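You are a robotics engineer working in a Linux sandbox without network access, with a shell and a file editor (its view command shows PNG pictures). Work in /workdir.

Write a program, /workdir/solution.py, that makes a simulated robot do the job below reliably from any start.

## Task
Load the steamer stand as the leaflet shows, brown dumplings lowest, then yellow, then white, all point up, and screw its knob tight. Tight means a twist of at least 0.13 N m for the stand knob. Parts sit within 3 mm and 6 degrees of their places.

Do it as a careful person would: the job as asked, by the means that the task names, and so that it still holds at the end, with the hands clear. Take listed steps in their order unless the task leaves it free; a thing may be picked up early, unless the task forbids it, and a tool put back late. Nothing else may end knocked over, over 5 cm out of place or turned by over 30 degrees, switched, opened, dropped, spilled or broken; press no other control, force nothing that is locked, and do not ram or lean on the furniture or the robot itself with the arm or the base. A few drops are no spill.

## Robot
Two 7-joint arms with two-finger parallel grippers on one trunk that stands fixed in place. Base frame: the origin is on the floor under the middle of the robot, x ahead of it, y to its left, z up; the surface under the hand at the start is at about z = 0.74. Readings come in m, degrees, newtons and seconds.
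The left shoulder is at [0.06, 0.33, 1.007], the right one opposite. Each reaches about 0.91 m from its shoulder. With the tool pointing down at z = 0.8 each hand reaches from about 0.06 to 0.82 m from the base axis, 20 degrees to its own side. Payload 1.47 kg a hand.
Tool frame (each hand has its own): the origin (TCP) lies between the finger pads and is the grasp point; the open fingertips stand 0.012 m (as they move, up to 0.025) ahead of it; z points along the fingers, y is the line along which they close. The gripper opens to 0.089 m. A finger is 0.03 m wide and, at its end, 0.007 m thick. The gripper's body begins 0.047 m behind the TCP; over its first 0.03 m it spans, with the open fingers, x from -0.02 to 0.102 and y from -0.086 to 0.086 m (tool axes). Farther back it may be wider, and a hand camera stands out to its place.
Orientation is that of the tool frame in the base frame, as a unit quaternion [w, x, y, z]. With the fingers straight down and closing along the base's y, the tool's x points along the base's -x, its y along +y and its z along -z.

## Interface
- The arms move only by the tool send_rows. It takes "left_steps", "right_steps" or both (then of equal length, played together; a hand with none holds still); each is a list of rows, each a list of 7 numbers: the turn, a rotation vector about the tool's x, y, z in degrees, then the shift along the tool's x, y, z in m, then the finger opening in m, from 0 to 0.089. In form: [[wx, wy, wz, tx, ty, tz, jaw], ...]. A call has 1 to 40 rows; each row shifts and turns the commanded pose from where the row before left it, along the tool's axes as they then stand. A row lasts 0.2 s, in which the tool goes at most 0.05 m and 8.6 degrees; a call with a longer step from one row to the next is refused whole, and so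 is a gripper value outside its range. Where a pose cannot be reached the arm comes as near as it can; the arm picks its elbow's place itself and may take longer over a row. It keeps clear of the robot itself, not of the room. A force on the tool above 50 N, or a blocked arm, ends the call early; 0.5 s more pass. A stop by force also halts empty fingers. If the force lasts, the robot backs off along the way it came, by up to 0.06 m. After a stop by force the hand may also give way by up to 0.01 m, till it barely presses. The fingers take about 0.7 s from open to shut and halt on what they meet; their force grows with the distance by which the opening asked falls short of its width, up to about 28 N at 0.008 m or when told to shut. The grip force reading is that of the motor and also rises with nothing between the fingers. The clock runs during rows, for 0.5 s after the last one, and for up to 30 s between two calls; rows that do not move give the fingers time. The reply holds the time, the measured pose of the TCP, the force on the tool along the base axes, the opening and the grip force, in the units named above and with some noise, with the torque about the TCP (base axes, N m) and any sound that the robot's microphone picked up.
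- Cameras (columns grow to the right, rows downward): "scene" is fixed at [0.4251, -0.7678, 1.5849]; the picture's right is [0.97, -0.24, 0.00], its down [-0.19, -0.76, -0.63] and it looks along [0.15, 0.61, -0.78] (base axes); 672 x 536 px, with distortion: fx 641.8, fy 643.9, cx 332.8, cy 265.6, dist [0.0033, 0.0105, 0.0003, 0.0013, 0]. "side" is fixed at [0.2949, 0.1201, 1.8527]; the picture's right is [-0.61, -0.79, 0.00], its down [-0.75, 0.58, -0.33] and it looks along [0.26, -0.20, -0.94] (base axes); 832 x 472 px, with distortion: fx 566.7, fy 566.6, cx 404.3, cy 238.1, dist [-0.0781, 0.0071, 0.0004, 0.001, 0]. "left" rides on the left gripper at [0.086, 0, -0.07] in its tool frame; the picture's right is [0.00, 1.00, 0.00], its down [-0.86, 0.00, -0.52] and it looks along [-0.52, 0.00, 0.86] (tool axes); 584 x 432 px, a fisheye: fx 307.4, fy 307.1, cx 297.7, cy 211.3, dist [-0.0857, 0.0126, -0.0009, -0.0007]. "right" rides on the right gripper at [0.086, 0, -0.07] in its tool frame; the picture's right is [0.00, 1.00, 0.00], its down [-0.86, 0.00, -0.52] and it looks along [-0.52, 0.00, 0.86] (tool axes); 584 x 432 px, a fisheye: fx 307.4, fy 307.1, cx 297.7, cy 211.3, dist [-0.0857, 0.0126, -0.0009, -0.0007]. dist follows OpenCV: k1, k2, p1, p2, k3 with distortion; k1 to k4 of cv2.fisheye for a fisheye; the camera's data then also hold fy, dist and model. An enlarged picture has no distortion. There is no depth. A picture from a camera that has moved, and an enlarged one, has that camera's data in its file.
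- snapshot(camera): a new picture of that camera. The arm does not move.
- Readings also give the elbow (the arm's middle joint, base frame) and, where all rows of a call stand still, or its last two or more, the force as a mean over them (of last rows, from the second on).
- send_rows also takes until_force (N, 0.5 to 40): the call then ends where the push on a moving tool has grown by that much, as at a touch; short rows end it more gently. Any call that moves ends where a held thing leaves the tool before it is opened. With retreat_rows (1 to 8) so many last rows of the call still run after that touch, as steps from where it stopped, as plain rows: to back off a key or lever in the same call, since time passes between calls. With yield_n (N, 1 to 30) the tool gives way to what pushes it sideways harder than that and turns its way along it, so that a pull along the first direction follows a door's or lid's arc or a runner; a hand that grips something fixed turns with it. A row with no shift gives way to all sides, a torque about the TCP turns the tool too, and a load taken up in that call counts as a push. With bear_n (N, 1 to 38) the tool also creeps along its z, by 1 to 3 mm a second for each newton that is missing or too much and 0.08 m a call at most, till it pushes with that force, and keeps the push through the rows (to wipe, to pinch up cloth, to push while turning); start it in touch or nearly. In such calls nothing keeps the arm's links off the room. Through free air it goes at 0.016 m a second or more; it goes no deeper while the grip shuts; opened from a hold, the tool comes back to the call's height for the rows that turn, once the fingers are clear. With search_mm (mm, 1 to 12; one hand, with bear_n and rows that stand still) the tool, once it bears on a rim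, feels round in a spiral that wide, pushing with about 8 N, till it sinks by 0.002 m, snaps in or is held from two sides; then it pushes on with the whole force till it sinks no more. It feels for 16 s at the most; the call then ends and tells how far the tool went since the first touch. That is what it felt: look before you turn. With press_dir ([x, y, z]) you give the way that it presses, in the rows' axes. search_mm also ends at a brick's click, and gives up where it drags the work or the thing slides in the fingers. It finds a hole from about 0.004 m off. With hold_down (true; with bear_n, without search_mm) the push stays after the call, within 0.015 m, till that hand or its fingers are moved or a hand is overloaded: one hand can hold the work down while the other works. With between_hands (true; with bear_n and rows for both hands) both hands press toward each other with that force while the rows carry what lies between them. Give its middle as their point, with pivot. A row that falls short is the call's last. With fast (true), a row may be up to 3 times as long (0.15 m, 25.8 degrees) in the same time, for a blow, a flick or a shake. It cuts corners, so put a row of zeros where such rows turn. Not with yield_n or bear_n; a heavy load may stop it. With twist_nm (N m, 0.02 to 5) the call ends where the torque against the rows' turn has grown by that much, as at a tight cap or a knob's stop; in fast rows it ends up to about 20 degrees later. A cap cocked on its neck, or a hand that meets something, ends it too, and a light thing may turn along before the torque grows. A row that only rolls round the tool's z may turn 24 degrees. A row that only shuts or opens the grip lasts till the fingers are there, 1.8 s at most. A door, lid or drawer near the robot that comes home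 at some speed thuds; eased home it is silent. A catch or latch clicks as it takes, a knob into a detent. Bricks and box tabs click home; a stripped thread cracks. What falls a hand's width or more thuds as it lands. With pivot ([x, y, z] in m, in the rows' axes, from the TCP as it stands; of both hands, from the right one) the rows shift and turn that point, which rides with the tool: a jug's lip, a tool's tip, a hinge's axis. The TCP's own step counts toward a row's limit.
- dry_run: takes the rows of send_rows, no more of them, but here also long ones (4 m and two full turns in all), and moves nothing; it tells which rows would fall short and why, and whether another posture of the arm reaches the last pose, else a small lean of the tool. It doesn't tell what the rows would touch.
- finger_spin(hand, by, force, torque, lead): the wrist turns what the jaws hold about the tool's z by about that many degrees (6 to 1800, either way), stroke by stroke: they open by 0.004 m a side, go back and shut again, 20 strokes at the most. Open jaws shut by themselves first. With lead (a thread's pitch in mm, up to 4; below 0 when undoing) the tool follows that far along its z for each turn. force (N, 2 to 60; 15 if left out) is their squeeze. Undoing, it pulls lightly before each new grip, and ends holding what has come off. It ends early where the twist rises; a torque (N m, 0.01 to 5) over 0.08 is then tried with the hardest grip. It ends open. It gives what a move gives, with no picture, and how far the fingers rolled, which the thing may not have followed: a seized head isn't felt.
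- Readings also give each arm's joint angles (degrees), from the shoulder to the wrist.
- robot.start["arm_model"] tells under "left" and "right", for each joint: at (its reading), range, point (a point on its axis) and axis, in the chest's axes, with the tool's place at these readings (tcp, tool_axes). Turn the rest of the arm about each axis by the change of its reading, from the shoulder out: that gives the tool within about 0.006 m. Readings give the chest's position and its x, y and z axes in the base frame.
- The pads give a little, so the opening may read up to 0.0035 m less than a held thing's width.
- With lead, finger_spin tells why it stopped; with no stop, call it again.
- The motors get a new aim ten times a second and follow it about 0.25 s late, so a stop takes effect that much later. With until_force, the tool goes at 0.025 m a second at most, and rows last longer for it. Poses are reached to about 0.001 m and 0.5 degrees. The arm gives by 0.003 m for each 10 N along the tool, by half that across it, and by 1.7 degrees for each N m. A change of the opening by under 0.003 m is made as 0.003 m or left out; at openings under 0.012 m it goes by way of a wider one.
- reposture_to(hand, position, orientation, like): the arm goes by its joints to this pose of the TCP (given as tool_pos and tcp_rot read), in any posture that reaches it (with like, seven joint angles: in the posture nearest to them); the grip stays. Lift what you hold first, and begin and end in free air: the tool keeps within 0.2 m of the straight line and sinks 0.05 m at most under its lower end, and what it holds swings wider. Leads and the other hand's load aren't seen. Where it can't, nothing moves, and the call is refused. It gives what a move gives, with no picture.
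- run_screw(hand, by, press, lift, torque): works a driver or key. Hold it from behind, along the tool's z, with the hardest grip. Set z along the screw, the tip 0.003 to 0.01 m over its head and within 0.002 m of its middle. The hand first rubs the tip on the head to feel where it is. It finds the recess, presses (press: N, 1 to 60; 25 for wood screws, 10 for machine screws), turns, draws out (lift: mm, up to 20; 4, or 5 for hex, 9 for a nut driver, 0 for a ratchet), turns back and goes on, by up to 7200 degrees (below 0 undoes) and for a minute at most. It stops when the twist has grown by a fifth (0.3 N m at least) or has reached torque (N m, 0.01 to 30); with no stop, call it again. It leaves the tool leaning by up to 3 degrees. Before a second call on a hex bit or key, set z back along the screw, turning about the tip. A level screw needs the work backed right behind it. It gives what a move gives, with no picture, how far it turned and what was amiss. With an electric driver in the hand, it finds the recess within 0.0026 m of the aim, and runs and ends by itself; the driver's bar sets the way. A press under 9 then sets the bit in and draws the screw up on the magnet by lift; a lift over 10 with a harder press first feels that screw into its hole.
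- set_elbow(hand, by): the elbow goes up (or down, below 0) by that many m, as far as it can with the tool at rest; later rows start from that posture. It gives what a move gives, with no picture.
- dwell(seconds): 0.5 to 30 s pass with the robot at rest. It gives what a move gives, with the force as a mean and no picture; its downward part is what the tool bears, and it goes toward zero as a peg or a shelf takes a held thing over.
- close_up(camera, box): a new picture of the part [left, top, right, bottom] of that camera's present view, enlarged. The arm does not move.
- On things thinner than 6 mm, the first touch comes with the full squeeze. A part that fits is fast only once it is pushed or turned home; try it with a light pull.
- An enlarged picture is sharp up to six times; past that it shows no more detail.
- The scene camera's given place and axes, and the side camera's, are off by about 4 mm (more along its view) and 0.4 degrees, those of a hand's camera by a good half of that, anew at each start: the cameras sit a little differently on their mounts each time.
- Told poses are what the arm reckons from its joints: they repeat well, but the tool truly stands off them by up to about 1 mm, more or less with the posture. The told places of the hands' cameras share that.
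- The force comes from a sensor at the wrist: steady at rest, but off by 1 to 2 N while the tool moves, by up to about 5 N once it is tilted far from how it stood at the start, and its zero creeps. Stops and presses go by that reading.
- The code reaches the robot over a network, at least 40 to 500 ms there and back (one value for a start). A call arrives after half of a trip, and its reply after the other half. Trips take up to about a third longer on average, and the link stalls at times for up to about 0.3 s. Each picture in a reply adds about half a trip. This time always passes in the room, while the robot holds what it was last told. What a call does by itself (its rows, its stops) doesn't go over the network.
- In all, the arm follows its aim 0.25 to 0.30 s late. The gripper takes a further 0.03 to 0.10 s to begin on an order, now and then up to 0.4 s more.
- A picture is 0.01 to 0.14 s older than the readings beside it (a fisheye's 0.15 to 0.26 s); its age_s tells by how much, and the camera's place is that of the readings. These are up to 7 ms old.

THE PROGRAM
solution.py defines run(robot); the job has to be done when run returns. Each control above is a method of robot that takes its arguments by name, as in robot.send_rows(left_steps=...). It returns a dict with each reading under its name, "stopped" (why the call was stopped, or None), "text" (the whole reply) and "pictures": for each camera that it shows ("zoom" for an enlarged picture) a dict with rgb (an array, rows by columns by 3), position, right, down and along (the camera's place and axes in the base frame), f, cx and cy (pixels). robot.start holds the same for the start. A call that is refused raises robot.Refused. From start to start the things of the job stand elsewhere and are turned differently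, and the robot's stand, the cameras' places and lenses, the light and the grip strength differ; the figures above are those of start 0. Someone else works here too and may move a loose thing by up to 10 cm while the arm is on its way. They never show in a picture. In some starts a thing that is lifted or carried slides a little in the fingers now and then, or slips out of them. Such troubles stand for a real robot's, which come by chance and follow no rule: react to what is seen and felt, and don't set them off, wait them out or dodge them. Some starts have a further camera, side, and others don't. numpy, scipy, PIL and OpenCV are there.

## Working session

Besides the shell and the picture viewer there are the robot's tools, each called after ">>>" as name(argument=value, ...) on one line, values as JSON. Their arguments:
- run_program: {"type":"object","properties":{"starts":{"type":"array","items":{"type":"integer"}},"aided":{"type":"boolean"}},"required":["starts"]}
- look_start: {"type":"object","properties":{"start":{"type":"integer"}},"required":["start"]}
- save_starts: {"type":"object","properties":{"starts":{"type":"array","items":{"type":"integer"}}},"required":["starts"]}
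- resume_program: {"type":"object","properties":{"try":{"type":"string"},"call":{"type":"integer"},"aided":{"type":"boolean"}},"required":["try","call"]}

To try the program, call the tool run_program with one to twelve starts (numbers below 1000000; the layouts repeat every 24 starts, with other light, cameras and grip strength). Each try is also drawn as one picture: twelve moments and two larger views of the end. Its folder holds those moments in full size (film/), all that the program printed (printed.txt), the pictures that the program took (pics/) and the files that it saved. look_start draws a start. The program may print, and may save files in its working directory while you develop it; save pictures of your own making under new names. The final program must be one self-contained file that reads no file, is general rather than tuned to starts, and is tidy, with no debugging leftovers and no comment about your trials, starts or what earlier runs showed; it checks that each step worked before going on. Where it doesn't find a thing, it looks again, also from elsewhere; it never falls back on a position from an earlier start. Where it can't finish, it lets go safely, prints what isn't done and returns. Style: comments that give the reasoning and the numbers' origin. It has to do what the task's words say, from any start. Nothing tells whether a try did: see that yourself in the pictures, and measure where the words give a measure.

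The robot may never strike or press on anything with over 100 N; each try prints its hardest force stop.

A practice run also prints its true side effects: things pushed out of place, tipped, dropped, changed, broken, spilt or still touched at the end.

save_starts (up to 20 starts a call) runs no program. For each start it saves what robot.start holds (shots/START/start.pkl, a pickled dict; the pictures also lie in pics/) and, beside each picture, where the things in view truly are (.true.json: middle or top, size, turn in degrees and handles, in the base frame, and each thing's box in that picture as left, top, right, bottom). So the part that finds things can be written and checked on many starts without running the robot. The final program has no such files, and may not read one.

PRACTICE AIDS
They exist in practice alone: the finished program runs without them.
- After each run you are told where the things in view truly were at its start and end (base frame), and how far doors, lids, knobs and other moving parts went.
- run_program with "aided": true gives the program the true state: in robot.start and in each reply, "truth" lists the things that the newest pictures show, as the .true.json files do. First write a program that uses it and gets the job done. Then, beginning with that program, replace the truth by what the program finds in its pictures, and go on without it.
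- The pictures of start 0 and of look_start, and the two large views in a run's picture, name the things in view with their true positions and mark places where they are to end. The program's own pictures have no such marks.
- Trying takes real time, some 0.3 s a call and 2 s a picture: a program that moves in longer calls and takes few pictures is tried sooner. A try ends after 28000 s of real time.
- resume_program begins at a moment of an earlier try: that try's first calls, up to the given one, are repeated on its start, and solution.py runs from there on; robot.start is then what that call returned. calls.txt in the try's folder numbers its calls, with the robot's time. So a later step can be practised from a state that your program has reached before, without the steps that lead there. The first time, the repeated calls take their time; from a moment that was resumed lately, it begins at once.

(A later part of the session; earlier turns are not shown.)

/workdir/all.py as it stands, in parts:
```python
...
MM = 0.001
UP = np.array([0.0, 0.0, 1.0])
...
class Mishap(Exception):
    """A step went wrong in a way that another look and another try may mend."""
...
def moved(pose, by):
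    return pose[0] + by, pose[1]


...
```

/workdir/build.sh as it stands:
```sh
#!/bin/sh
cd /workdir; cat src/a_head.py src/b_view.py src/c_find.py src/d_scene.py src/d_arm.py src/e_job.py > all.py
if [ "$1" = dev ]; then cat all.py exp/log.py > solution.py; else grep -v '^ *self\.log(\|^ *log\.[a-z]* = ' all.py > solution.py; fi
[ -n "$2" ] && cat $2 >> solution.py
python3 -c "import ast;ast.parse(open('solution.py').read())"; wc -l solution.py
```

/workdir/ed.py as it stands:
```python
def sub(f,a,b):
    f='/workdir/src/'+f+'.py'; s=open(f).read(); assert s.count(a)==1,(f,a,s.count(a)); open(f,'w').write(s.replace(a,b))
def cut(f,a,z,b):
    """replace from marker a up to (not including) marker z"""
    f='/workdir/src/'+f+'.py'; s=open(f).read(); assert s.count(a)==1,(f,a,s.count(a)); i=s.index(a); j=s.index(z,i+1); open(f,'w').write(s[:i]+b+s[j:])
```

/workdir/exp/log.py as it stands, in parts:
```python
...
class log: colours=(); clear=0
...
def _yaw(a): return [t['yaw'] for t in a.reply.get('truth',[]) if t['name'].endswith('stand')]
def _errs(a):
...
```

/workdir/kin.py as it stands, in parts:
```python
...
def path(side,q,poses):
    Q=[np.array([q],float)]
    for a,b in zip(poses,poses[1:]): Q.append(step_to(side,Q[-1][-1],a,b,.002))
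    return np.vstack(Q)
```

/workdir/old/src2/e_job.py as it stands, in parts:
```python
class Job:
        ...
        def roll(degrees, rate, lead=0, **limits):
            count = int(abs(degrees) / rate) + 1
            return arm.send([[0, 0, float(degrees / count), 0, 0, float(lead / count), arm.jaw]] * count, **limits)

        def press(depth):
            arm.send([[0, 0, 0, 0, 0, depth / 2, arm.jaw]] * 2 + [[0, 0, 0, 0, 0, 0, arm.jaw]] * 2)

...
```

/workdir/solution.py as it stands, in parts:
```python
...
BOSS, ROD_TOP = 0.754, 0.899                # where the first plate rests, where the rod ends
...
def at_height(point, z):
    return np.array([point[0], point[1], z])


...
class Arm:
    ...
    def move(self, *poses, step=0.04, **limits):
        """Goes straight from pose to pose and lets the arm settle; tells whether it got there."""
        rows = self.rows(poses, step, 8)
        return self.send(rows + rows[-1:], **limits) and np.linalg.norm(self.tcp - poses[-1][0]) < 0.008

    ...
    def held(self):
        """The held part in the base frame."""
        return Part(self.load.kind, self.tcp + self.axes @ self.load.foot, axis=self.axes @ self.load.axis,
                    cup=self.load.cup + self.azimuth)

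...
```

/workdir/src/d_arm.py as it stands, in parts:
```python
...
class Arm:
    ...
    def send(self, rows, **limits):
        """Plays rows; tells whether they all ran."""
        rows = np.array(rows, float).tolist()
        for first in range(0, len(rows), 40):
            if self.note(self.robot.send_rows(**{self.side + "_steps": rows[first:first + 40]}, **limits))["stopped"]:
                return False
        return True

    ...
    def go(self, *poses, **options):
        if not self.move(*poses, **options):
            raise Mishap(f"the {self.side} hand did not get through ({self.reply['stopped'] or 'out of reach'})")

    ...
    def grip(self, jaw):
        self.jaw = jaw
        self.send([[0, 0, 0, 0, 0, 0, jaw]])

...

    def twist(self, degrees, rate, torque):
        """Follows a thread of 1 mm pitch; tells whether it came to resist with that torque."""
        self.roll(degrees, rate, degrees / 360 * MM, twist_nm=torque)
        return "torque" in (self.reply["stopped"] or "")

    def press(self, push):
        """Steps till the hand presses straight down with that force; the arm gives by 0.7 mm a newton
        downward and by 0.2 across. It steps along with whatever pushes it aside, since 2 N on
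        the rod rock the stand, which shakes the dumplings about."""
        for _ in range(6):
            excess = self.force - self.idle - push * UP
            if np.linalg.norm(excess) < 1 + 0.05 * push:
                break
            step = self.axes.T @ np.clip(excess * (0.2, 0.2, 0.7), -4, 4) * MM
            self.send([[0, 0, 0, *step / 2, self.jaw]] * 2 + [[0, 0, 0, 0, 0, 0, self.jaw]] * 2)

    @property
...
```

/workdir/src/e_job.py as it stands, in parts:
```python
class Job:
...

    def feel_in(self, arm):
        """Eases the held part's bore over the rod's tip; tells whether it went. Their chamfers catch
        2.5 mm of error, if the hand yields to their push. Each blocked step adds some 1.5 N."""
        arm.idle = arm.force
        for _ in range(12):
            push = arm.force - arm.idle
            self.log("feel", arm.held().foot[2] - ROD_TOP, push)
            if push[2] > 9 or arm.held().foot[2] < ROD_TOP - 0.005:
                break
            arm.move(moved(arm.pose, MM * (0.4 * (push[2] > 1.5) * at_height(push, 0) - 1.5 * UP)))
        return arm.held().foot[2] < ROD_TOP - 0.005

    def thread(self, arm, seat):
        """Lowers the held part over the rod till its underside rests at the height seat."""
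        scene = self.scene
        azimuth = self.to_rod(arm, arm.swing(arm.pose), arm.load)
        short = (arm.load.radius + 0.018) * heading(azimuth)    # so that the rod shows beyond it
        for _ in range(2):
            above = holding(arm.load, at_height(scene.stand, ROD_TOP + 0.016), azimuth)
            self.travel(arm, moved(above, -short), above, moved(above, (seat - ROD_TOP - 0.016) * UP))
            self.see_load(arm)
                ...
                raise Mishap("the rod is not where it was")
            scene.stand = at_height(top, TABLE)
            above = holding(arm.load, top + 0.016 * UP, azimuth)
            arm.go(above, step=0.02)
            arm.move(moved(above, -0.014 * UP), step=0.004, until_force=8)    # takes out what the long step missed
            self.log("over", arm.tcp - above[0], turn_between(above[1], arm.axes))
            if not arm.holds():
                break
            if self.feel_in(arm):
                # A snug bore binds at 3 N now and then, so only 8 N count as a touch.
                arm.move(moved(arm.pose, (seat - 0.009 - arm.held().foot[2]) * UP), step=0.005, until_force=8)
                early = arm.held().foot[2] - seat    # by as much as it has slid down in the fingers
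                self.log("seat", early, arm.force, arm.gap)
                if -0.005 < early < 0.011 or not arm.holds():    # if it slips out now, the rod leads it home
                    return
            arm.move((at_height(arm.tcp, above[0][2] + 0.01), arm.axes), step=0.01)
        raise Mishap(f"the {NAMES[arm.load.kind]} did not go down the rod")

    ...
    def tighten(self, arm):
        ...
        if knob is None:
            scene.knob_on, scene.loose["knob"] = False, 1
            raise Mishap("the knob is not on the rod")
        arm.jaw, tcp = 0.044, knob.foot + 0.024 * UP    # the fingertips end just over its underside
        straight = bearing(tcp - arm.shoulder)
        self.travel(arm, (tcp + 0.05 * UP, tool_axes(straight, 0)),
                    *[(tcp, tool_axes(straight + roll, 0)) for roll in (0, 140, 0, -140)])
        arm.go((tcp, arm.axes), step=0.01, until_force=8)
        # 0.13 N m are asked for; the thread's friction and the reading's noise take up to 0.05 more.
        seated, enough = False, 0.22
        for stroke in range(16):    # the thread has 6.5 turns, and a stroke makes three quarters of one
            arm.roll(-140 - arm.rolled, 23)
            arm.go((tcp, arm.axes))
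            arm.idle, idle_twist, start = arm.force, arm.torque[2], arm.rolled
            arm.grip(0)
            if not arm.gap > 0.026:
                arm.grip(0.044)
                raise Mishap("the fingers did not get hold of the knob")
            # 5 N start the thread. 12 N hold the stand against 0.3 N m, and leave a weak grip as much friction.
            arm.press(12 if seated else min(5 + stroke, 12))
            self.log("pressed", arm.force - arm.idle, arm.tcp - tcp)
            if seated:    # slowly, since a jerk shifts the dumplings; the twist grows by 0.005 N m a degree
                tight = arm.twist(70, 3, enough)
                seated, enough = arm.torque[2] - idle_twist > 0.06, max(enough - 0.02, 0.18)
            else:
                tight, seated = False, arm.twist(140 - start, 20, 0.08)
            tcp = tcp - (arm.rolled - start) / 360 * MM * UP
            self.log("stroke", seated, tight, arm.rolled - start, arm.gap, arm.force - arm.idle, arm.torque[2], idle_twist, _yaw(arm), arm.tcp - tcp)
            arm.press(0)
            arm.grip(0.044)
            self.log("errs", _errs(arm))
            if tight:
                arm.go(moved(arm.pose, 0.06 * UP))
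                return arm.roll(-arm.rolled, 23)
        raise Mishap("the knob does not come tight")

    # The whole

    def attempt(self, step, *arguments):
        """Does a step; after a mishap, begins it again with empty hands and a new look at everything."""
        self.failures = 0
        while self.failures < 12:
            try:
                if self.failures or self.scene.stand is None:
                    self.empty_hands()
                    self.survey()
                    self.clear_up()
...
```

>>> resume_program(try="044_start75", call=449, aided=true)

```text
start 75: the program ran to its end; ended at 1084 s after 173 calls; force stops 0; side effects: none; picture: runs/048_start75/film.png
truly, at the start (base frame, m): steamer stand middle [0.551, -0.021, 0.819], turned -94.0 degrees; steamer plate middle [0.474, 0.252, 0.755], turned -92.0 degrees; brown dumpling middle [0.45, -0.18, 0.759], turned 90.0 degrees; brown dumpling middle [0.535, -0.25, 0.759], turned 130.0 degrees; brown dumpling middle [0.714, -0.142, 0.755], turned 134.0 degrees; spacer sleeve middle [0.43, -0.403, 0.755], turned 90.0 degrees; steamer plate middle [0.633, 0.347, 0.755], turned 8.0 degrees; yellow dumpling middle [0.535, -0.18, 0.759], turned 99.0 degrees; yellow dumpling middle [0.657, -0.408, 0.759], turned 29.0 degrees; yellow dumpling middle [0.45, -0.32, 0.759], turned 179.0 degrees; spacer sleeve middle [0.496, -0.403, 0.755], turned 90.0 degrees; steamer plate middle [0.619, 0.177, 0.755], turned 180.0 degrees; white dumpling middle [0.616, -0.264, 0.759], turned -120.0 degrees; white dumpling middle [0.45, -0.25, 0.759], turned 148.0 degrees; white dumpling middle [0.535, -0.32, 0.759], turned -172.0 degrees; spacer sleeve middle [0.562, -0.403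, 0.755], turned 90.0 degrees
truly, at the end (base frame, m): steamer stand middle [0.552, -0.02, 0.819], turned -94.0 degrees; steamer plate middle [0.552, -0.02, 0.765], turned -119.0 degrees; brown dumpling middle [0.552, 0.018, 0.772], turned 65.0 degrees; brown dumpling middle [0.585, -0.038, 0.772], turned -171.0 degrees; brown dumpling middle [0.52, -0.041, 0.772], turned 145.0 degrees; spacer sleeve middle [0.552, -0.02, 0.875], turned 106.0 degrees; steamer plate middle [0.552, -0.02, 0.853], turned -1.0 degrees; yellow dumpling middle [0.552, 0.018, 0.816], turned 75.0 degrees; yellow dumpling middle [0.521, -0.038, 0.816], turned 66.0 degrees; yellow dumpling middle [0.586, -0.039, 0.816], turned -126.0 degrees; spacer sleeve middle [0.552, -0.02, 0.831], turned 126.0 degrees; steamer plate middle [0.552, -0.02, 0.809], turned 120.0 degrees; white dumpling middle [0.553, 0.015, 0.86], turned -131.0 degrees; white dumpling middle [0.519, -0.04, 0.86], turned -177.0 degrees; white dumpling middle [0.585, -0.04, 0.86], turned -113.0 degrees; spacer sleeve middle [0.552, -0.02, 0.787], turned 136.0 degrees
```

```bash
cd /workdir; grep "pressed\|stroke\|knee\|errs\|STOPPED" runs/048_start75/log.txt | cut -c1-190
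```

```text
17 805s v2 pressed [1.0000 -0.4000 4.5] [-0.0002 -0.0014 -0.0003]
18 810s v2 stroke False False 251.5 0.0297 [-0.9000 -1.7000 7.6] 0.0200 0.0000 [-94.0] [-0.0005 -0.0029 -0.0002]
22 816s v2 errs b1.0 b1.4 b1.1 w0.6 w1.8 w2.3 y1.5 y0.6 y1.7
31 831s v2 pressed [0.9000 0.0000 5.7] [-0.0009 -0.0006 -0.0011]
32 835s v2 stroke False False 240.1 0.0297 [-1.9000 -1.4000 8.8] 0.0300 0.0000 [-93.0] [-0.0023 -0.0017 -0.0009]
35 839s v2 errs b1.1 b1.1 b1.7 w1.7 w2.0 w2.1 y1.0 y0.9 y0.8
43 852s v2 pressed [-0.1000 0.2000 6.9] [-0.0006 -0.0006 -0.0010]
44 857s v2 stroke False False 241.2 0.0297 [-0.7000 0.9000 9.8] 0.0200 0.0000 [-93.0] [-0.0007 0.0002 -0.0010]
49 864s v2 errs b0.6 b1.1 b1.6 w1.0 w2.0 w2.1 y1.9 y0.9 y1.2
58 879s v2 pressed [2.0 1.0000 6.2] [0.0003 -0.0013 0.0004]
59 885s v2 stroke False False 242.0 0.0291 [3.1 3.5 9.0] 0.0300 0.0000 [-95.0] [0.0002 0.0004 0.0006]
66 898s v2 errs b1.4 b1.4 b2.1 w1.5 w1.8 w2.3 y1.5 y0.6 y0.3
73 909s v2 pressed [-0.7000 -1.1000 8.9] [-0.0004 -0.0008 -0.0004]
74 914s v2 stroke False False 240.1 0.0297 [-0.3000 0.2000 11.4] 0.0300 0.0000 [-94.0] [-0.0006 -0.0007 -0.0002]
79 923s v2 errs b1.1 b2.0 b1.6 w1.5 w1.6 w1.7 y1.5 y1.4 y0.3
87 937s v2 pressed [0.0000 0.2000 9.3] [-0.0005 -0.0010 0.0003]
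88 941s v2 stroke False False 241.1 0.0297 [-0.1000 1.2000 10.0] 0.0300 0.0000 [-93.0] [-0.0005 -0.0002 0.0003]
92 947s v2 errs b0.6 b1.1 b1.6 w1.7 w2.8 w2.1 y1.0 y1.8 y1.2
99 960s v2 pressed [-0.5000 -0.6000 10.8] [-0.0004 -0.0022 -0.0008]
100 964s v2 stroke False False 240.9 0.0291 [1.6000 5.8 12.1] 0.0200 0.0000 [-94.0] [-0.0004 0.0010 -0.0005]
105 971s v2 errs b1.0 b2.4 b1.4 w2.0 w2.7 w3.3 y0.8 y0.6 y0.3
113 985s v2 pressed [0.7000 0.5000 11.3] [-0.0009 -0.0004 0.0009]
114 990s v2 stroke False False 241.5 0.0297 [0.5000 0.1000 12.3] 0.0300 0.0000 [-94.0] [-0.0010 -0.0008 0.0005]
119 999s v2 errs b1.4 b0.6 b2.1 w0.8 w1.6 w1.9 y1.5 y1.4 y1.2
128 1014s v2 pressed [-0.7000 -0.6000 11.2] [-0.0007 -0.0008 -0.0002]
129 1016s v2 STOPPED stopped in row 5 (right hand): the torque grew by the amount asked; the commanded pose is  now the measured one
129 1016s v2 stroke True False 56.3 0.0297 [0.1000 0.7000 0.3000] -0.0600 0.0000 [-94.0] [-0.0013 -0.0013 -0.0002]
130 1017s v2 errs b1.0 b1.4 b1.4 w2.2 w2.6 w2.7 y1.5 y0.6 y1.2
138 1029s v2 pressed [-0.6000 -0.8000 12.5] [-0.0000 -0.0007 -0.0004]
139 1033s v2 STOPPED stopped in row 8 (right hand): the torque grew by the amount asked; the commanded pose is  now the measured one
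139 1033s v2 stroke False True 18.8 0.0297 [-0.6000 -1.0000 -0.3000] -0.1300 0.0100 [-94.0] [-0.0000 -0.0010 -0.0004]
141 1036s v2 errs b1.0 b0.6 b1.1 w0.8 w1.6 w1.9 y1.2 y0.6 y1.7
163 1072s v2 knee [0.15, 0.15, 0.17, 0.16, 0.13, 0.16, 0.16, 0.19, 0.18, 0.2, 0.22, 0.24] [-94.0] [-0.7000 -0.7000 8.9] b1.7 b1.4 b1.1 w0.9 w1.5 w2.0 y1.5 y0.5 y1.7
```

```bash
cd /workdir; cat > /tmp/e.py <<'EOF'
import sys; sys.path.insert(0,'/workdir')
from ed import *
cut('d_arm','    def twist(self, degrees, rate, torque):','    def press(self, push):','''    def inch(self, shift=(0, 0, 0), degrees=0):
        """A short step in the tool's axes and about its z, with still rows for a steady reading."""
        self.send([[0, 0, degrees / 2, *np.divide(shift, 2), self.jaw]] * 2 + [[0, 0, 0, 0, 0, 0, self.jaw]] * 2)

''')
sub('d_arm','''            step = self.axes.T @ np.clip(excess * (0.2, 0.2, 0.7), -4, 4) * MM
            self.send([[0, 0, 0, *step / 2, self.jaw]] * 2 + [[0, 0, 0, 0, 0, 0, self.jaw]] * 2)
''','''            self.inch(self.axes.T @ np.clip(excess * (0.2, 0.2, 0.7), -4, 4) * MM)
''')
cut('e_job','''        # 0.13 N m are asked for''','    # The whole','''        # 0.13 N m are asked for; the thread's friction and the reading's noise take up to 0.05 more.
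        seated, enough = False, 0.22
        for stroke in range(14):    # the thread has 6.5 turns of 1 mm, and a stroke makes two thirds of one
            arm.roll(-140 - arm.rolled, 23)
            arm.go((tcp, arm.axes))
            arm.idle, idle_twist, start = arm.force, arm.torque[2], arm.rolled
            arm.grip(0)
            if not arm.gap > 0.026:
                arm.grip(0.044)
                raise Mishap("the fingers did not get hold of the knob")
            if not seated:
                arm.press(min(5 + stroke, HOLD))    # 5 N start the thread
                seated = not arm.roll(140 - start, 20, 0.0008, twist_nm=0.08)
            twist = self.last_twist(arm, idle_twist, enough) if seated else 0
            tcp = tcp - (arm.rolled - start) / 360 * MM * UP
            self.log("stroke", seated, twist, arm.rolled - start, arm.gap, arm.force - arm.idle, _yaw(arm), arm.tcp - tcp)
            arm.press(0)
            arm.grip(0.044)
            self.log("errs", _errs(arm))
            if twist >= enough:
                arm.go(moved(arm.pose, 0.06 * UP))
                return arm.roll(-arm.rolled, 23)
            if seated := twist > 0.07:    # either the wrist's range has ended, or the grip bears no more
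                enough = max(enough - 0.02, 0.18)
        raise Mishap("the knob does not come tight")

    def last_twist(self, arm, idle_twist, enough):
        """Turns the seated knob on, and gives the most that it resisted with. Each step adds 0.02 N m.
        Steps read at rest are used, since a stop by torque backs off and leaves a third less."""
        arm.press(HOLD)
        twists = [0, 0]
        while np.mean(twists[-2:]) < enough and arm.rolled < 165 and len(twists) < 20:
            arm.inch(degrees=4)
            twists.append(arm.torque[2] - idle_twist)
        self.log("twists", str([round(float(t), 2) for t in twists[2:]])[1:-1].replace('0.', '.'), arm.force - arm.idle)
        return np.convolve(twists, (0.5, 0.5)).max()

''')
sub('a_head','''HOVER = ''','''HOLD = 12                                   # newtons that keep the stand from turning under 0.3 N m
HOVER = ''')
EOF
python3 /tmp/e.py; ./build.sh dev; rm -rf old/src10; cp -r src old/src10; sed -n '/    def tighten/,/# The whole/p' src/e_job.py | head -22
```

```text
1709 solution.py
    def tighten(self, arm):
        scene = self.scene
        self.look_down_on_stack(arm)
        knob = Part("knob", at_height(scene.stand, KNOB_REST))
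        knob = find_near(arm.look(knob.middle, 0.04), knob, 0.008)
        self.log("knob", knob, scene.stand)
        if knob is None:
            scene.knob_on, scene.loose["knob"] = False, 1
            raise Mishap("the knob is not on the rod")
        arm.jaw, tcp = 0.044, knob.foot + 0.024 * UP    # the fingertips end just over its underside
        straight = bearing(tcp - arm.shoulder)
        self.travel(arm, (tcp + 0.05 * UP, tool_axes(straight, 0)),
                    *[(tcp, tool_axes(straight + roll, 0)) for roll in (0, 140, 0, -140)])
        arm.go((tcp, arm.axes), step=0.01, until_force=8)
        # 0.13 N m are asked for; the thread's friction and the reading's noise take up to 0.05 more.
        seated, enough = False, 0.22
        for stroke in range(14):    # the thread has 6.5 turns of 1 mm, and a stroke makes two thirds of one
            arm.roll(-140 - arm.rolled, 23)
            arm.go((tcp, arm.axes))
            arm.idle, idle_twist, start = arm.force, arm.torque[2], arm.rolled
            arm.grip(0)
            if not arm.gap > 0.026:
```

>>> run_program(starts=[74,75,78,79], aided=true)

```text
start 74: the program ran to its end; ended at 1057 s after 624 calls; force stops 0; side effects: none; picture: runs/049_start74/film.png
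truly, at the start (base frame, m): steamer stand middle [0.664, 0.07, 0.819], turned -93.0 degrees; steamer plate middle [0.572, 0.327, 0.755], turned -79.0 degrees; brown dumpling middle [0.544, -0.089, 0.759], turned 91.0 degrees; brown dumpling middle [0.63, -0.158, 0.759], turned 131.0 degrees; brown dumpling middle [0.859, -0.194, 0.755], turned 105.0 degrees; spacer sleeve middle [0.527, -0.312, 0.755], turned 91.0 degrees; steamer plate middle [0.693, 0.431, 0.755], turned -79.0 degrees; yellow dumpling middle [0.629, -0.088, 0.759], turned 100.0 degrees; yellow dumpling middle [0.697, -0.238, 0.759], turned 63.0 degrees; yellow dumpling middle [0.546, -0.229, 0.759], turned 180.0 degrees; spacer sleeve middle [0.593, -0.311, 0.755], turned 91.0 degrees; steamer plate middle [0.722, 0.274, 0.755], turned -79.0 degrees; white dumpling middle [0.714, -0.087, 0.759], turned 109.0 degrees; white dumpling middle [0.545, -0.159, 0.759], turned 149.0 degrees; white dumpling middle [0.631, -0.228, 0.759], turned -171.0 degrees; spacer sleeve middle [0.659, -0.311, 0.755], turned 91.0 degrees
truly, at the end (base frame, m): steamer stand middle [0.665, 0.071, 0.819], turned -94.0 degrees; steamer plate middle [0.665, 0.071, 0.809], turned -118.0 degrees; brown dumpling middle [0.663, 0.108, 0.772], turned 70.0 degrees; brown dumpling middle [0.698, 0.054, 0.772], turned 169.0 degrees; brown dumpling middle [0.633, 0.05, 0.772], turned 123.0 degrees; spacer sleeve middle [0.665, 0.071, 0.787], turned 110.0 degrees; steamer plate middle [0.665, 0.071, 0.765], turned -117.0 degrees; yellow dumpling middle [0.699, 0.052, 0.816], turned 130.0 degrees; yellow dumpling middle [0.663, 0.108, 0.816], turned 63.0 degrees; yellow dumpling middle [0.634, 0.05, 0.816], turned -175.0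 degrees; spacer sleeve middle [0.666, 0.071, 0.831], turned 126.0 degrees; steamer plate middle [0.665, 0.071, 0.853], turned -119.0 degrees; white dumpling middle [0.666, 0.109, 0.86], turned 96.0 degrees; white dumpling middle [0.7, 0.053, 0.86], turned -177.0 degrees; white dumpling middle [0.635, 0.051, 0.86], turned -155.0 degrees; spacer sleeve middle [0.665, 0.071, 0.875], turned 125.0 degrees
The stand is loaded and its knob is tight.

start 75: the program ran to its end; ended at 1243 s after 732 calls; force stops 0; side effects: none; picture: runs/049_start75/film.png
truly, at the start (base frame, m): steamer stand middle [0.551, -0.021, 0.819], turned -94.0 degrees; steamer plate middle [0.474, 0.252, 0.755], turned -92.0 degrees; brown dumpling middle [0.45, -0.18, 0.759], turned 90.0 degrees; brown dumpling middle [0.535, -0.25, 0.759], turned 130.0 degrees; brown dumpling middle [0.714, -0.142, 0.755], turned 134.0 degrees; spacer sleeve middle [0.43, -0.403, 0.755], turned 90.0 degrees; steamer plate middle [0.633, 0.347, 0.755], turned 8.0 degrees; yellow dumpling middle [0.535, -0.18, 0.759], turned 99.0 degrees; yellow dumpling middle [0.657, -0.408, 0.759], turned 29.0 degrees; yellow dumpling middle [0.45, -0.32, 0.759], turned 179.0 degrees; spacer sleeve middle [0.496, -0.403, 0.755], turned 90.0 degrees; steamer plate middle [0.619, 0.177, 0.755], turned 180.0 degrees; white dumpling middle [0.616, -0.264, 0.759], turned -120.0 degrees; white dumpling middle [0.45, -0.25, 0.759], turned 148.0 degrees; white dumpling middle [0.535, -0.32, 0.759], turned -172.0 degrees; spacer sleeve middle [0.562, -0.403, 0.755], turned 90.0 degrees
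truly, at the end (base frame, m): steamer stand middle [0.551, -0.023, 0.819], turned -94.0 degrees; steamer plate middle [0.551, -0.023, 0.765], turned -118.0 degrees; brown dumpling middle [0.549, 0.013, 0.772], turned 60.0 degrees; brown dumpling middle [0.584, -0.04, 0.772], turned -170.0 degrees; brown dumpling middle [0.519, -0.044, 0.772], turned 144.0 degrees; spacer sleeve middle [0.551, -0.023, 0.875], turned 108.0 degrees; steamer plate middle [0.551, -0.023, 0.853], turned -1.0 degrees; yellow dumpling middle [0.551, 0.013, 0.816], turned 77.0 degrees; yellow dumpling middle [0.52, -0.043, 0.816], turned 62.0 degrees; yellow dumpling middle [0.585, -0.042, 0.816], turned -131.0 degrees; spacer sleeve middle [0.551, -0.022, 0.831], turned 136.0 degrees; steamer plate middle [0.551, -0.023, 0.809], turned 121.0 degrees; white dumpling middle [0.552, 0.014, 0.86], turned -138.0 degrees; white dumpling middle [0.519, -0.042, 0.86], turned -179.0 degrees; white dumpling middle [0.584, -0.041, 0.86], turned -103.0 degrees; spacer sleeve middle [0.551, -0.022, 0.787], turned 126.0 degrees
Looking again: the fingers did not get hold of the white dumpling.
The stand is loaded and its knob is tight.

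start 78: the program ran to its end; ended at 1086 s after 697 calls; force stops 0; side effects: none; picture: runs/049_start78/film.png
truly, at the start (base frame, m): steamer stand middle [0.608, 0.077, 0.819], turned -173.0 degrees; steamer plate middle [0.556, 0.341, 0.755], turned -91.0 degrees; brown dumpling middle [0.55, -0.08, 0.759], turned 90.0 degrees; brown dumpling middle [0.635, -0.15, 0.759], turned 130.0 degrees; brown dumpling middle [0.724, -0.103, 0.759], turned -126.0 degrees; spacer sleeve middle [0.53, -0.303, 0.755], turned 90.0 degrees; steamer plate middle [0.696, 0.417, 0.755], turned -91.0 degrees; yellow dumpling middle [0.635, -0.08, 0.759], turned 99.0 degrees; yellow dumpling middle [0.874, -0.179, 0.755], turned -111.0 degrees; yellow dumpling middle [0.55, -0.22, 0.759], turned 179.0 degrees; spacer sleeve middle [0.596, -0.303, 0.755], turned 90.0 degrees; steamer plate middle [0.692, 0.257, 0.755], turned -91.0 degrees; white dumpling middle [0.818, -0.085, 0.755], turned -8.0 degrees; white dumpling middle [0.55, -0.15, 0.759], turned 148.0 degrees; white dumpling middle [0.635, -0.22, 0.759], turned -172.0 degrees; spacer sleeve middle [0.662, -0.303, 0.755], turned 90.0 degrees
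truly, at the end (base frame, m): steamer stand middle [0.607, 0.081, 0.819], turned -173.0 degrees; steamer plate middle [0.607, 0.081, 0.765], turned -114.0 degrees; brown dumpling middle [0.642, 0.065, 0.772], turned 131.0 degrees; brown dumpling middle [0.577, 0.059, 0.772], turned 141.0 degrees; brown dumpling middle [0.604, 0.119, 0.772], turned -141.0 degrees; spacer sleeve middle [0.607, 0.081, 0.787], turned 116.0 degrees; steamer plate middle [0.607, 0.081, 0.853], turned -115.0 degrees; yellow dumpling middle [0.603, 0.119, 0.816], turned 75.0 degrees; yellow dumpling middle [0.577, 0.059, 0.816], turned -100.0 degrees; yellow dumpling middle [0.641, 0.066, 0.816], turned -127.0 degrees; spacer sleeve middle [0.607, 0.081, 0.831], turned 112.0 degrees; steamer plate middle [0.607, 0.081, 0.809], turned -114.0 degrees; white dumpling middle [0.576, 0.06, 0.86], turned 4.0 degrees; white dumpling middle [0.641, 0.065, 0.86], turned -166.0 degrees; white dumpling middle [0.604, 0.118, 0.86], turned -164.0 degrees; spacer sleeve middle [0.607, 0.081, 0.875], turned 117.0 degrees
Looking again: the sleeve did not go down the rod.
The stand is loaded and its knob is tight.

start 79: the program ran to its end; ended at 1176 s after 653 calls; force stops 0; side effects: none; picture: runs/049_start79/film.png
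truly, at the start (base frame, m): steamer stand middle [0.557, 0.131, 0.819], turned -167.0 degrees; steamer plate middle [0.516, 0.388, 0.755], turned -92.0 degrees; brown dumpling middle [0.491, -0.02, 0.759], turned 90.0 degrees; brown dumpling middle [0.575, -0.09, 0.759], turned 130.0 degrees; brown dumpling middle [0.783, -0.238, 0.755], turned -70.0 degrees; spacer sleeve middle [0.47, -0.242, 0.755], turned 90.0 degrees; steamer plate middle [0.657, 0.464, 0.755], turned -92.0 degrees; yellow dumpling middle [0.576, -0.02, 0.759], turned 99.0 degrees; yellow dumpling middle [0.741, -0.124, 0.755], turned -102.0 degrees; yellow dumpling middle [0.49, -0.16, 0.759], turned 179.0 degrees; spacer sleeve middle [0.536, -0.243, 0.755], turned 90.0 degrees; steamer plate middle [0.652, 0.304, 0.755], turned -92.0 degrees; white dumpling middle [0.644, -0.066, 0.759], turned -69.0 degrees; white dumpling middle [0.49, -0.09, 0.759], turned 148.0 degrees; white dumpling middle [0.575, -0.16, 0.759], turned -172.0 degrees; spacer sleeve middle [0.602, -0.243, 0.755], turned 90.0 degrees
truly, at the end (base frame, m): steamer stand middle [0.556, 0.127, 0.819], turned -172.0 degrees; steamer plate middle [0.556, 0.127, 0.809], turned -113.0 degrees; brown dumpling middle [0.551, 0.164, 0.772], turned 56.0 degrees; brown dumpling middle [0.591, 0.112, 0.772], turned 174.0 degrees; brown dumpling middle [0.526, 0.103, 0.772], turned -45.0 degrees; spacer sleeve middle [0.556, 0.127, 0.875], turned 100.0 degrees; steamer plate middle [0.556, 0.127, 0.853], turned -114.0 degrees; yellow dumpling middle [0.551, 0.164, 0.816], turned 60.0 degrees; yellow dumpling middle [0.526, 0.104, 0.816], turned -94.0 degrees; yellow dumpling middle [0.59, 0.112, 0.816], turned -138.0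 degrees; spacer sleeve middle [0.556, 0.128, 0.787], turned 121.0 degrees; steamer plate middle [0.556, 0.127, 0.765], turned -113.0 degrees; white dumpling middle [0.553, 0.164, 0.86], turned -87.0 degrees; white dumpling middle [0.526, 0.106, 0.86], turned 150.0 degrees; white dumpling middle [0.591, 0.112, 0.86], turned -120.0 degrees; spacer sleeve middle [0.556, 0.127, 0.831], turned 112.0 degrees
The stand is loaded and its knob is tight.
```

```bash
cd /workdir; python3 t47.py '049_*' | cut -c1-200; for s in 74 75 78 79; do grep "twists\|errs" runs/049_start$s/log.txt | tail -3 | cut -c1-170; done; grep -B26 MISHAP runs/049_start78/log.txt | grep -v " near " | cut -c1-150
```

```text
runs/049_start74
   ('y', 1) end [-0.1  1.4] 052_off_:0,2 053_see_:0,2 054_off_:0,2 055_off_:0,2 061_see_:0,2 067_off_:0,2 073_see_:-0,2 079_off_:-0,2 085_thre:-0,2
   ('w', -1) end [1.8 1.2] 071_off_:1,0 072_fetc:1,0 073_see_:1,0 074_see_:1,0 076_see_:1,0 078_off_:1,0 080_fetc:1,0 082_thre:1,0 084_see_:1,0 086_see_:1,0
   ('w', 1) end [-1.5  1.7] 075_off_:-1,1 076_see_:-1,1 077_off_:-1,1 078_off_:-1,1 080_fetc:-1,1 082_thre:-1,1 084_see_:-1,1 086_see_:-1,1
runs/049_start75
runs/049_start78
runs/049_start79
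36 mean [ 0.04  0.14 -0.01  0.23  0.02  0.17] std [0.97 0.9  0.91 0.82 0.78 0.77]
[1.4 1.4 1.4 1.5 1.6 1.6 1.7 1.8 1.8 1.8 1.8 1.9 2.2 2.3]
[1.3 1.3 1.3 1.4 1.5 1.5 1.5 1.6 1.7 1.8 1.8 1.9 1.9 2.1]
590 1002s v87 errs b0.8 b0.6 b1.0 w0.6 w1.1 w0.7 y1.6 y0.5 y2.1
614 1040s v87 twists .1, .15, .15, .15, .15, .18, .17, .2, .15, .18, .24, .23 [-0.7000 -0.2000 8.2]
619 1049s v87 errs b0.4 b0.5 b0.8 w2.2 w1.7 w2.3 y1.7 y0.8 y1.4
693 1181s v107 errs b0.6 b1.4 b1.6 w1.2 w1.5 w1.7 y2.0 y1.4 y1.8
722 1228s v107 twists .07, .07, .09, .1, .11, .18, .16, .18, .21, .19, .16, .16, .2, .25 [-0.7000 -0.2000 9.2]
727 1235s v107 errs b0.6 b1.6 b1.1 w1.6 w0.6 w1.1 y1.5 y1.6 y1.3
665 1039s v103 errs b1.4 b1.0 b0.6 w1.3 w0.3 w0.7 y0.6 y0.9 y0.6
687 1072s v103 twists .08, .08, .1, .11, .15, .16, .18, .21, .26 [-1.9000 0.4000 11.8]
692 1079s v103 errs b1.1 b1.2 b0.3 w0.2 w0.4 w0.6 y0.4 y0.7 y0.3
620 1120s v99 errs b0.2 b0.3 b1.1 w1.2 w2.5 w1.2 y1.0 y1.2 y1.1
644 1162s v99 twists .12, .12, .16, .16, .19, .2, .22, .22 [-2.0 1.0000 12.2]
648 1168s v99 errs b0.6 b0.5 b1.4 w0.8 w1.0 w1.1 y0.6 y0.5 y0.4
300 466s v57 examine <sleeve [0.5968 -0.3031 0.7440] s0.79 tilt0.0> | truth spacer sleeve [0.8, -0.1, 0.0] tilt 0
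303 472s v57 lowered [0.0002 0.0010 -0.0001] [0.9000 -1.6000 -1.0000]
304 473s v57 closed 0.0156 22.3
305 474s v57 gripped [-0.0003 0.0007 0.0001] 0.0156 22.4
309 479s v58 load 0.0156 23.1 <sleeve [0.5843 0.0769 0.9141] s1.00 tilt0.2> <sleeve [0.5835 0.0764 0.9141] s0.45 tilt0.2> | truth spacer sleeve [0.4, 
310 479s v59 rod [-0.0005 -0.0002 0.1590] 0.3030
312 483s v59 over [-0.0003 0.0006 -0.0137] [-0.1224 0.0233 0.2080]
312 483s v59 feel 0.0023 [0.0000 0.0000 0.0000]
313 484s v59 feel 0.0005 [0.4000 -0.1000 -0.7000]
314 485s v59 feel -0.0007 [0.5000 -0.3000 -0.4000]
315 487s v59 feel -0.0020 [0.2000 0.2000 -0.5000]
316 488s v59 feel -0.0041 [0.0000 -0.2000 -0.5000]
317 489s v59 feel -0.0054 [0.2000 -0.1000 -0.5000]
318 491s v59 seat 0.0615 [0.4000 -1.4000 -0.9000] 0.0156
322 495s v60 load 0.0156 22.9 <sleeve [0.5845 0.0765 0.9147] s1.00 tilt0.1> <sleeve [0.5846 0.0760 0.9147] s0.45 tilt0.1> | truth spacer sleeve [0.6, 
323 495s v61 rod [0.0001 0.0004 0.1590] 0.2811
325 498s v61 over [0.0006 -0.0002 -0.0136] [-0.2257 -0.1390 0.1721]
325 498s v61 feel 0.0024 [0.0000 0.0000 0.0000]
326 500s v61 feel 0.0013 [-0.1000 0.2000 -0.4000]
327 501s v61 feel -0.0010 [-0.1000 0.5000 -0.3000]
328 502s v61 feel -0.0028 [0.2000 0.2000 -0.5000]
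329 503s v61 feel -0.0039 [-0.2000 0.4000 -0.4000]
330 504s v61 feel -0.0057 [-0.3000 0.4000 -0.5000]
331 506s v61 seat 0.0610 [0.0000 -1.8000 -0.9000] 0.0156
332 508s v61 MISHAP the sleeve did not go down the rod
```

```bash
cd /workdir && cat > /tmp/e.py <<'EOF'
import sys; sys.path.insert(0,'/workdir')
from ed import *
cut('e_job','    def feel_in(self, arm):','    def thread(self','''    def feel_in(self, arm):
        """Eases the held part 7 mm down, over the rod's tip or past the end of its thread; tells whether it
        went. The chamfers catch 2.5 mm of error, if the hand yields to them. A blocked step adds some 1.5 N."""
        goal = arm.tcp[2] - 0.007
        for _ in range(12):
            push = arm.force - arm.idle
            self.log("feel", arm.held().foot[2] - ROD_TOP, push)
            if push[2] > 9 or arm.tcp[2] < goal:
                break
            arm.move(moved(arm.pose, MM * (0.4 * (push[2] > 1.5) * at_height(push, 0) - 1.5 * UP)))
        return arm.tcp[2] < goal

''')
sub('e_job','''            if self.feel_in(arm):
''','''            arm.idle, early = arm.force, np.inf
            while early > 0 and self.feel_in(arm):
''')
EOF
python3 /tmp/e.py; sed -n '/    def thread/,/def add_plate/p' src/e_job.py; ./build.sh; awk 'length>120' solution.py; cat src/b_view.py
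```

```text
    def thread(self, arm, seat):
        """Lowers the held part over the rod till its underside rests at the height seat."""
        scene = self.scene
        azimuth = self.to_rod(arm, arm.swing(arm.pose), arm.load)
        short = (arm.load.radius + 0.018) * heading(azimuth)    # so that the rod shows beyond it
        for _ in range(2):
            above = holding(arm.load, at_height(scene.stand, ROD_TOP + 0.016), azimuth)
            self.travel(arm, moved(above, -short), above, moved(above, (seat - ROD_TOP - 0.016) * UP))
            self.see_load(arm)
            if arm.load.kind == "plate":
                azimuth += wrap(scene.cup - arm.load.cup - azimuth, 120)
            top = at_height(scene.stand, ROD_TOP)
            top, score = find_rod(arm.look(top, 0.02), top, 0.008)
            self.log("rod", top - scene.stand, score)
            if score < 0.22:
                raise Mishap("the rod is not where it was")
            scene.stand = at_height(top, TABLE)
            above = holding(arm.load, top + 0.016 * UP, azimuth)
            arm.go(above, step=0.02)
            arm.move(moved(above, -0.014 * UP), step=0.004, until_force=8)    # takes out what the long step missed
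            self.log("over", arm.tcp - above[0], turn_between(above[1], arm.axes))
            if not arm.holds():
                break
            arm.idle, early = arm.force, np.inf
            while early > 0 and self.feel_in(arm):
                # A snug bore binds at 3 N now and then, so only 8 N count as a touch.
                arm.move(moved(arm.pose, (seat - 0.009 - arm.held().foot[2]) * UP), step=0.005, until_force=8)
                early = arm.held().foot[2] - seat    # by as much as it has slid down in the fingers
                self.log("seat", early, arm.force, arm.gap)
                if -0.005 < early < 0.011 or not arm.holds():    # if it slips out now, the rod leads it home
                    return
            arm.move((at_height(arm.tcp, above[0][2] + 0.01), arm.axes), step=0.01)
        raise Mishap(f"the {NAMES[arm.load.kind]} did not go down the rod")

    def withdraw(self, arm):
        arm.press(0)
        self.log("eased", arm.force - arm.idle, _errs(arm))
        self.let_go(arm, 0.01)
        arm.move(moved(arm.pose, 0.01 * UP - 0.03 * arm.axes[:, 2]), step=0.015)

    def add_plate(self):
1600 solution.py


class View:
    """A picture of a hand's camera, with that camera's pose in the base frame."""

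    def __init__(self, picture, place, axes, aim=None):
        self.picture, self.place, self.axes, self.aim = picture, np.asarray(place), np.asarray(axes), aim
        self.rgb = picture["rgb"].astype(np.float32)
        self.free = np.ones(self.rgb.shape[:2], np.uint8)

    def pixels(self, points):
        x, y, z = np.moveaxis((points - self.place) @ self.axes, -1, 0)
        lens = self.picture
        if lens.get("model") == "fisheye":
            off = np.maximum(np.hypot(x, y), 1e-9)
            angle = np.arctan2(off, z)
            gain = angle * np.polyval(np.r_[lens["dist"][::-1], 1], angle ** 2) / off
        else:
            gain = 1 / np.maximum(z, 1e-3)
        return np.stack([lens["f"] * gain * x + lens["cx"],
                         lens.get("fy", lens["f"]) * gain * y + lens["cy"]], -1)

    def sample(self, points, image=None):
        """The colours (or another image's values) at a 2-D array of points."""
        where = self.pixels(points).astype(np.float32)
        return cv2.remap(self.rgb if image is None else image, where, None, cv2.INTER_LINEAR)

    def detail(self, point):
        """Pixels per metre of a level plane at that point."""
        a, b, c = self.pixels(point + np.array([[0, 0, 0], [MM, 0, 0], [0, MM, 0]]))
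        return np.sqrt(abs(np.linalg.det([b - a, c - a]))) / MM

    def slide(self, point, z):
        """Where the line of sight to a point meets the height z."""
        return self.place + (point - self.place) * (z - self.place[2]) / (point[..., 2:] - self.place[2])

    def hide_hand(self, tcp, axes, gap):
        """Marks the fingers and the body as telling nothing about the table."""
        corners = np.array(list(np.ndindex(2, 2, 2)))
        for low, high in np.delete(hand_boxes(gap), 2, 0):
            low[2] = max(low[2], -0.075)    # what lies farther back is out of sight
            if low[2] < high[2]:
                outline = self.pixels(tcp + (low + corners * (high - low)) @ axes.T)
                cv2.fillConvexPoly(self.free, cv2.convexHull(outline.astype(np.int32)), 0)
        margin = 2 * int(self.picture["f"] * 0.008) + 3
        self.free = cv2.erode(self.free, np.ones((margin, margin), np.uint8), borderValue=0)


def camera_axes(picture):
    return np.column_stack([picture["right"], picture["down"], picture["along"]])


def fit_mount(view, gap):
    """The camera's true place in the tool frame (in which view is given), or None.

    The told place is some 2 mm off, too much for a 7 mm bore on a 6 mm rod. The black
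    fingers stand at a known place, so the camera is shifted till their outline fits.
    """
    y, z = gap / 2 + 0.0005, finger_reach(gap)
    edges = [((-0.0158, y, z - 0.034), (-0.0158, y, z - 0.002), 20),    # the pad's lower edge
             ((-0.0138, y, z), (0.0112, y, z), 20),                     # its front edge
             ((0.0142, y + 0.003, z), (0.0142, y + 0.006, z), 6)]       # the finger's tip
    points, ways = [], []
    for side in (-1, 1):
        for a, b, count in edges:
            line = np.linspace(a, b, count) * (1, side, 1)
            points += list(line)
            ways += [side * (line[1] - line[0])] * count
    points, ways = np.array(points), np.array(ways)
    grey = cv2.GaussianBlur(view.rgb.mean(2), (0, 0), 0.7)
    shift = np.zeros(3)
    for reach in (14, 6, 3):    # pixels, of which a millimetre has about three
        seen = view.pixels(points - shift * MM)
        way = view.pixels(points - shift * MM + 0.1 * ways) - seen
        out = way[:, ::-1] * (1, -1) / np.linalg.norm(way, axis=1, keepdims=True)
        steps = np.arange(-reach, reach, 0.25)
        across = (seen[:, None] + steps[:, None] * out[:, None]).astype(np.float32)
        rise = np.gradient(cv2.remap(grey, across, None, cv2.INTER_LINEAR), axis=1)
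        found = seen + steps[rise.argmax(1), None] * out
        fit = least_squares(lambda s: ((view.pixels(points - s * MM) - found) * out).sum(1),
                            shift, loss="cauchy", f_scale=reach / 8)
        shift = fit.x
    return view.place + shift * MM if np.mean(abs(fit.fun) < 1) > 0.75 else None


class Patch:
    """A square of a level plane, redrawn from a view as if seen from straight above."""

    def __init__(self, view, middle, half, scale=None, masked=True):
        self.view, self.middle = view, np.asarray(middle, float)
        self.scale = scale or view.detail(self.middle)
        self.half = int(half * self.scale)
        rows, cols = np.mgrid[:2 * self.half + 1, :2 * self.half + 1]
        self.points = self.point(cols, rows)
        shrink = view.detail(self.middle) / self.scale
        self.rgb = view.sample(self.points, cv2.GaussianBlur(view.rgb, (0, 0), max(0.3, shrink / 2 - 0.2)))
        free = view.sample(self.points, view.free if masked else np.ones_like(view.free))
        self.free = cv2.erode(free, np.ones((5, 5), np.uint8)).astype(np.float32)
        # Shadows and glints make contrast and its sign worthless here, so an edge counts
        # by its direction alone (doubled, as a complex number) once it is above the grain.
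        smooth = cv2.GaussianBlur(self.rgb, (0, 0), 1.0)
        slope = np.gradient(smooth, axis=1) + 1j * np.gradient(smooth, axis=0)
        power = (abs(slope) ** 2).sum(2)
        grain = np.percentile(power[self.free > 0], 30) if self.free.any() else 1
        self.edges = self.free * (slope ** 2).sum(2) / (power + 12 * grain + 0.1)

    def point(self, col, row):
        col, row = np.asarray(col, float), np.asarray(row, float)
        return self.middle + np.stack([col - self.half, row - self.half, 0 * col], -1) / self.scale

    def band(self, inner, outer):
        """Weights of a ring-shaped filter, and the angle of each of its pixels."""
        n = int(outer * self.scale) + 2
        offset = (np.arange(-n, n + 1) + 1j * np.arange(-n, n + 1)[:, None])
        off = abs(offset)
        weight = np.clip(np.minimum(off - inner * self.scale, outer * self.scale - off) + 1, 0, 1)
        return weight / weight.sum(), np.angle(offset)

    def gather(self, image, kernel):
        return cv2.filter2D(np.float32(image), -1, np.float32(kernel), borderType=cv2.BORDER_CONSTANT)

    def agreement(self, weight, angle, strict):
        """For each pixel, how far the edges under a filter face the way of its angles.
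        Straight edges, which touch any outline somewhere, count against it by strict."""
        total = (self.gather(self.edges.real, weight * np.cos(2 * angle))
                 + self.gather(self.edges.imag, weight * np.sin(2 * angle)))
        return total - strict * np.hypot(self.gather(self.edges.real, weight), self.gather(self.edges.imag, weight))

    def roundness(self, inner, outer=None, least=0.6, strict=0):
        """For each pixel, the share of a ring round it that is edges running along the ring."""
        weight, angle = self.band(inner, outer or inner)
        return self.agreement(weight, angle, strict) / np.maximum(self.gather(self.free, weight), least)

    def peaks(self, score, least, spacing):
        """The local maxima of a score as (point, score), best first."""
        top = ndimage.maximum_filter(score, 2 * int(spacing * self.scale) + 1)
        rows, cols = np.nonzero((score == top) & (score > least))
        found = []
        for row, col in zip(rows, cols):
            near = np.s_[max(row - 2, 0):row + 3, max(col - 2, 0):col + 3]
            weight = np.maximum(score[near] - 0.8 * score[row, col], 0)
            found.append((np.tensordot(weight, self.points[near], 2) / weight.sum(), score[row, col]))
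        return sorted(found, key=lambda peak: -peak[1])

    def best(self, score, within):
        """The highest peak of a score near the patch's middle, as (point, score)."""
        peaks = self.peaks(score, 0, MM)
        return next((peak for peak in peaks if apart(peak[0], self.middle) < within), (self.middle, 0))
```

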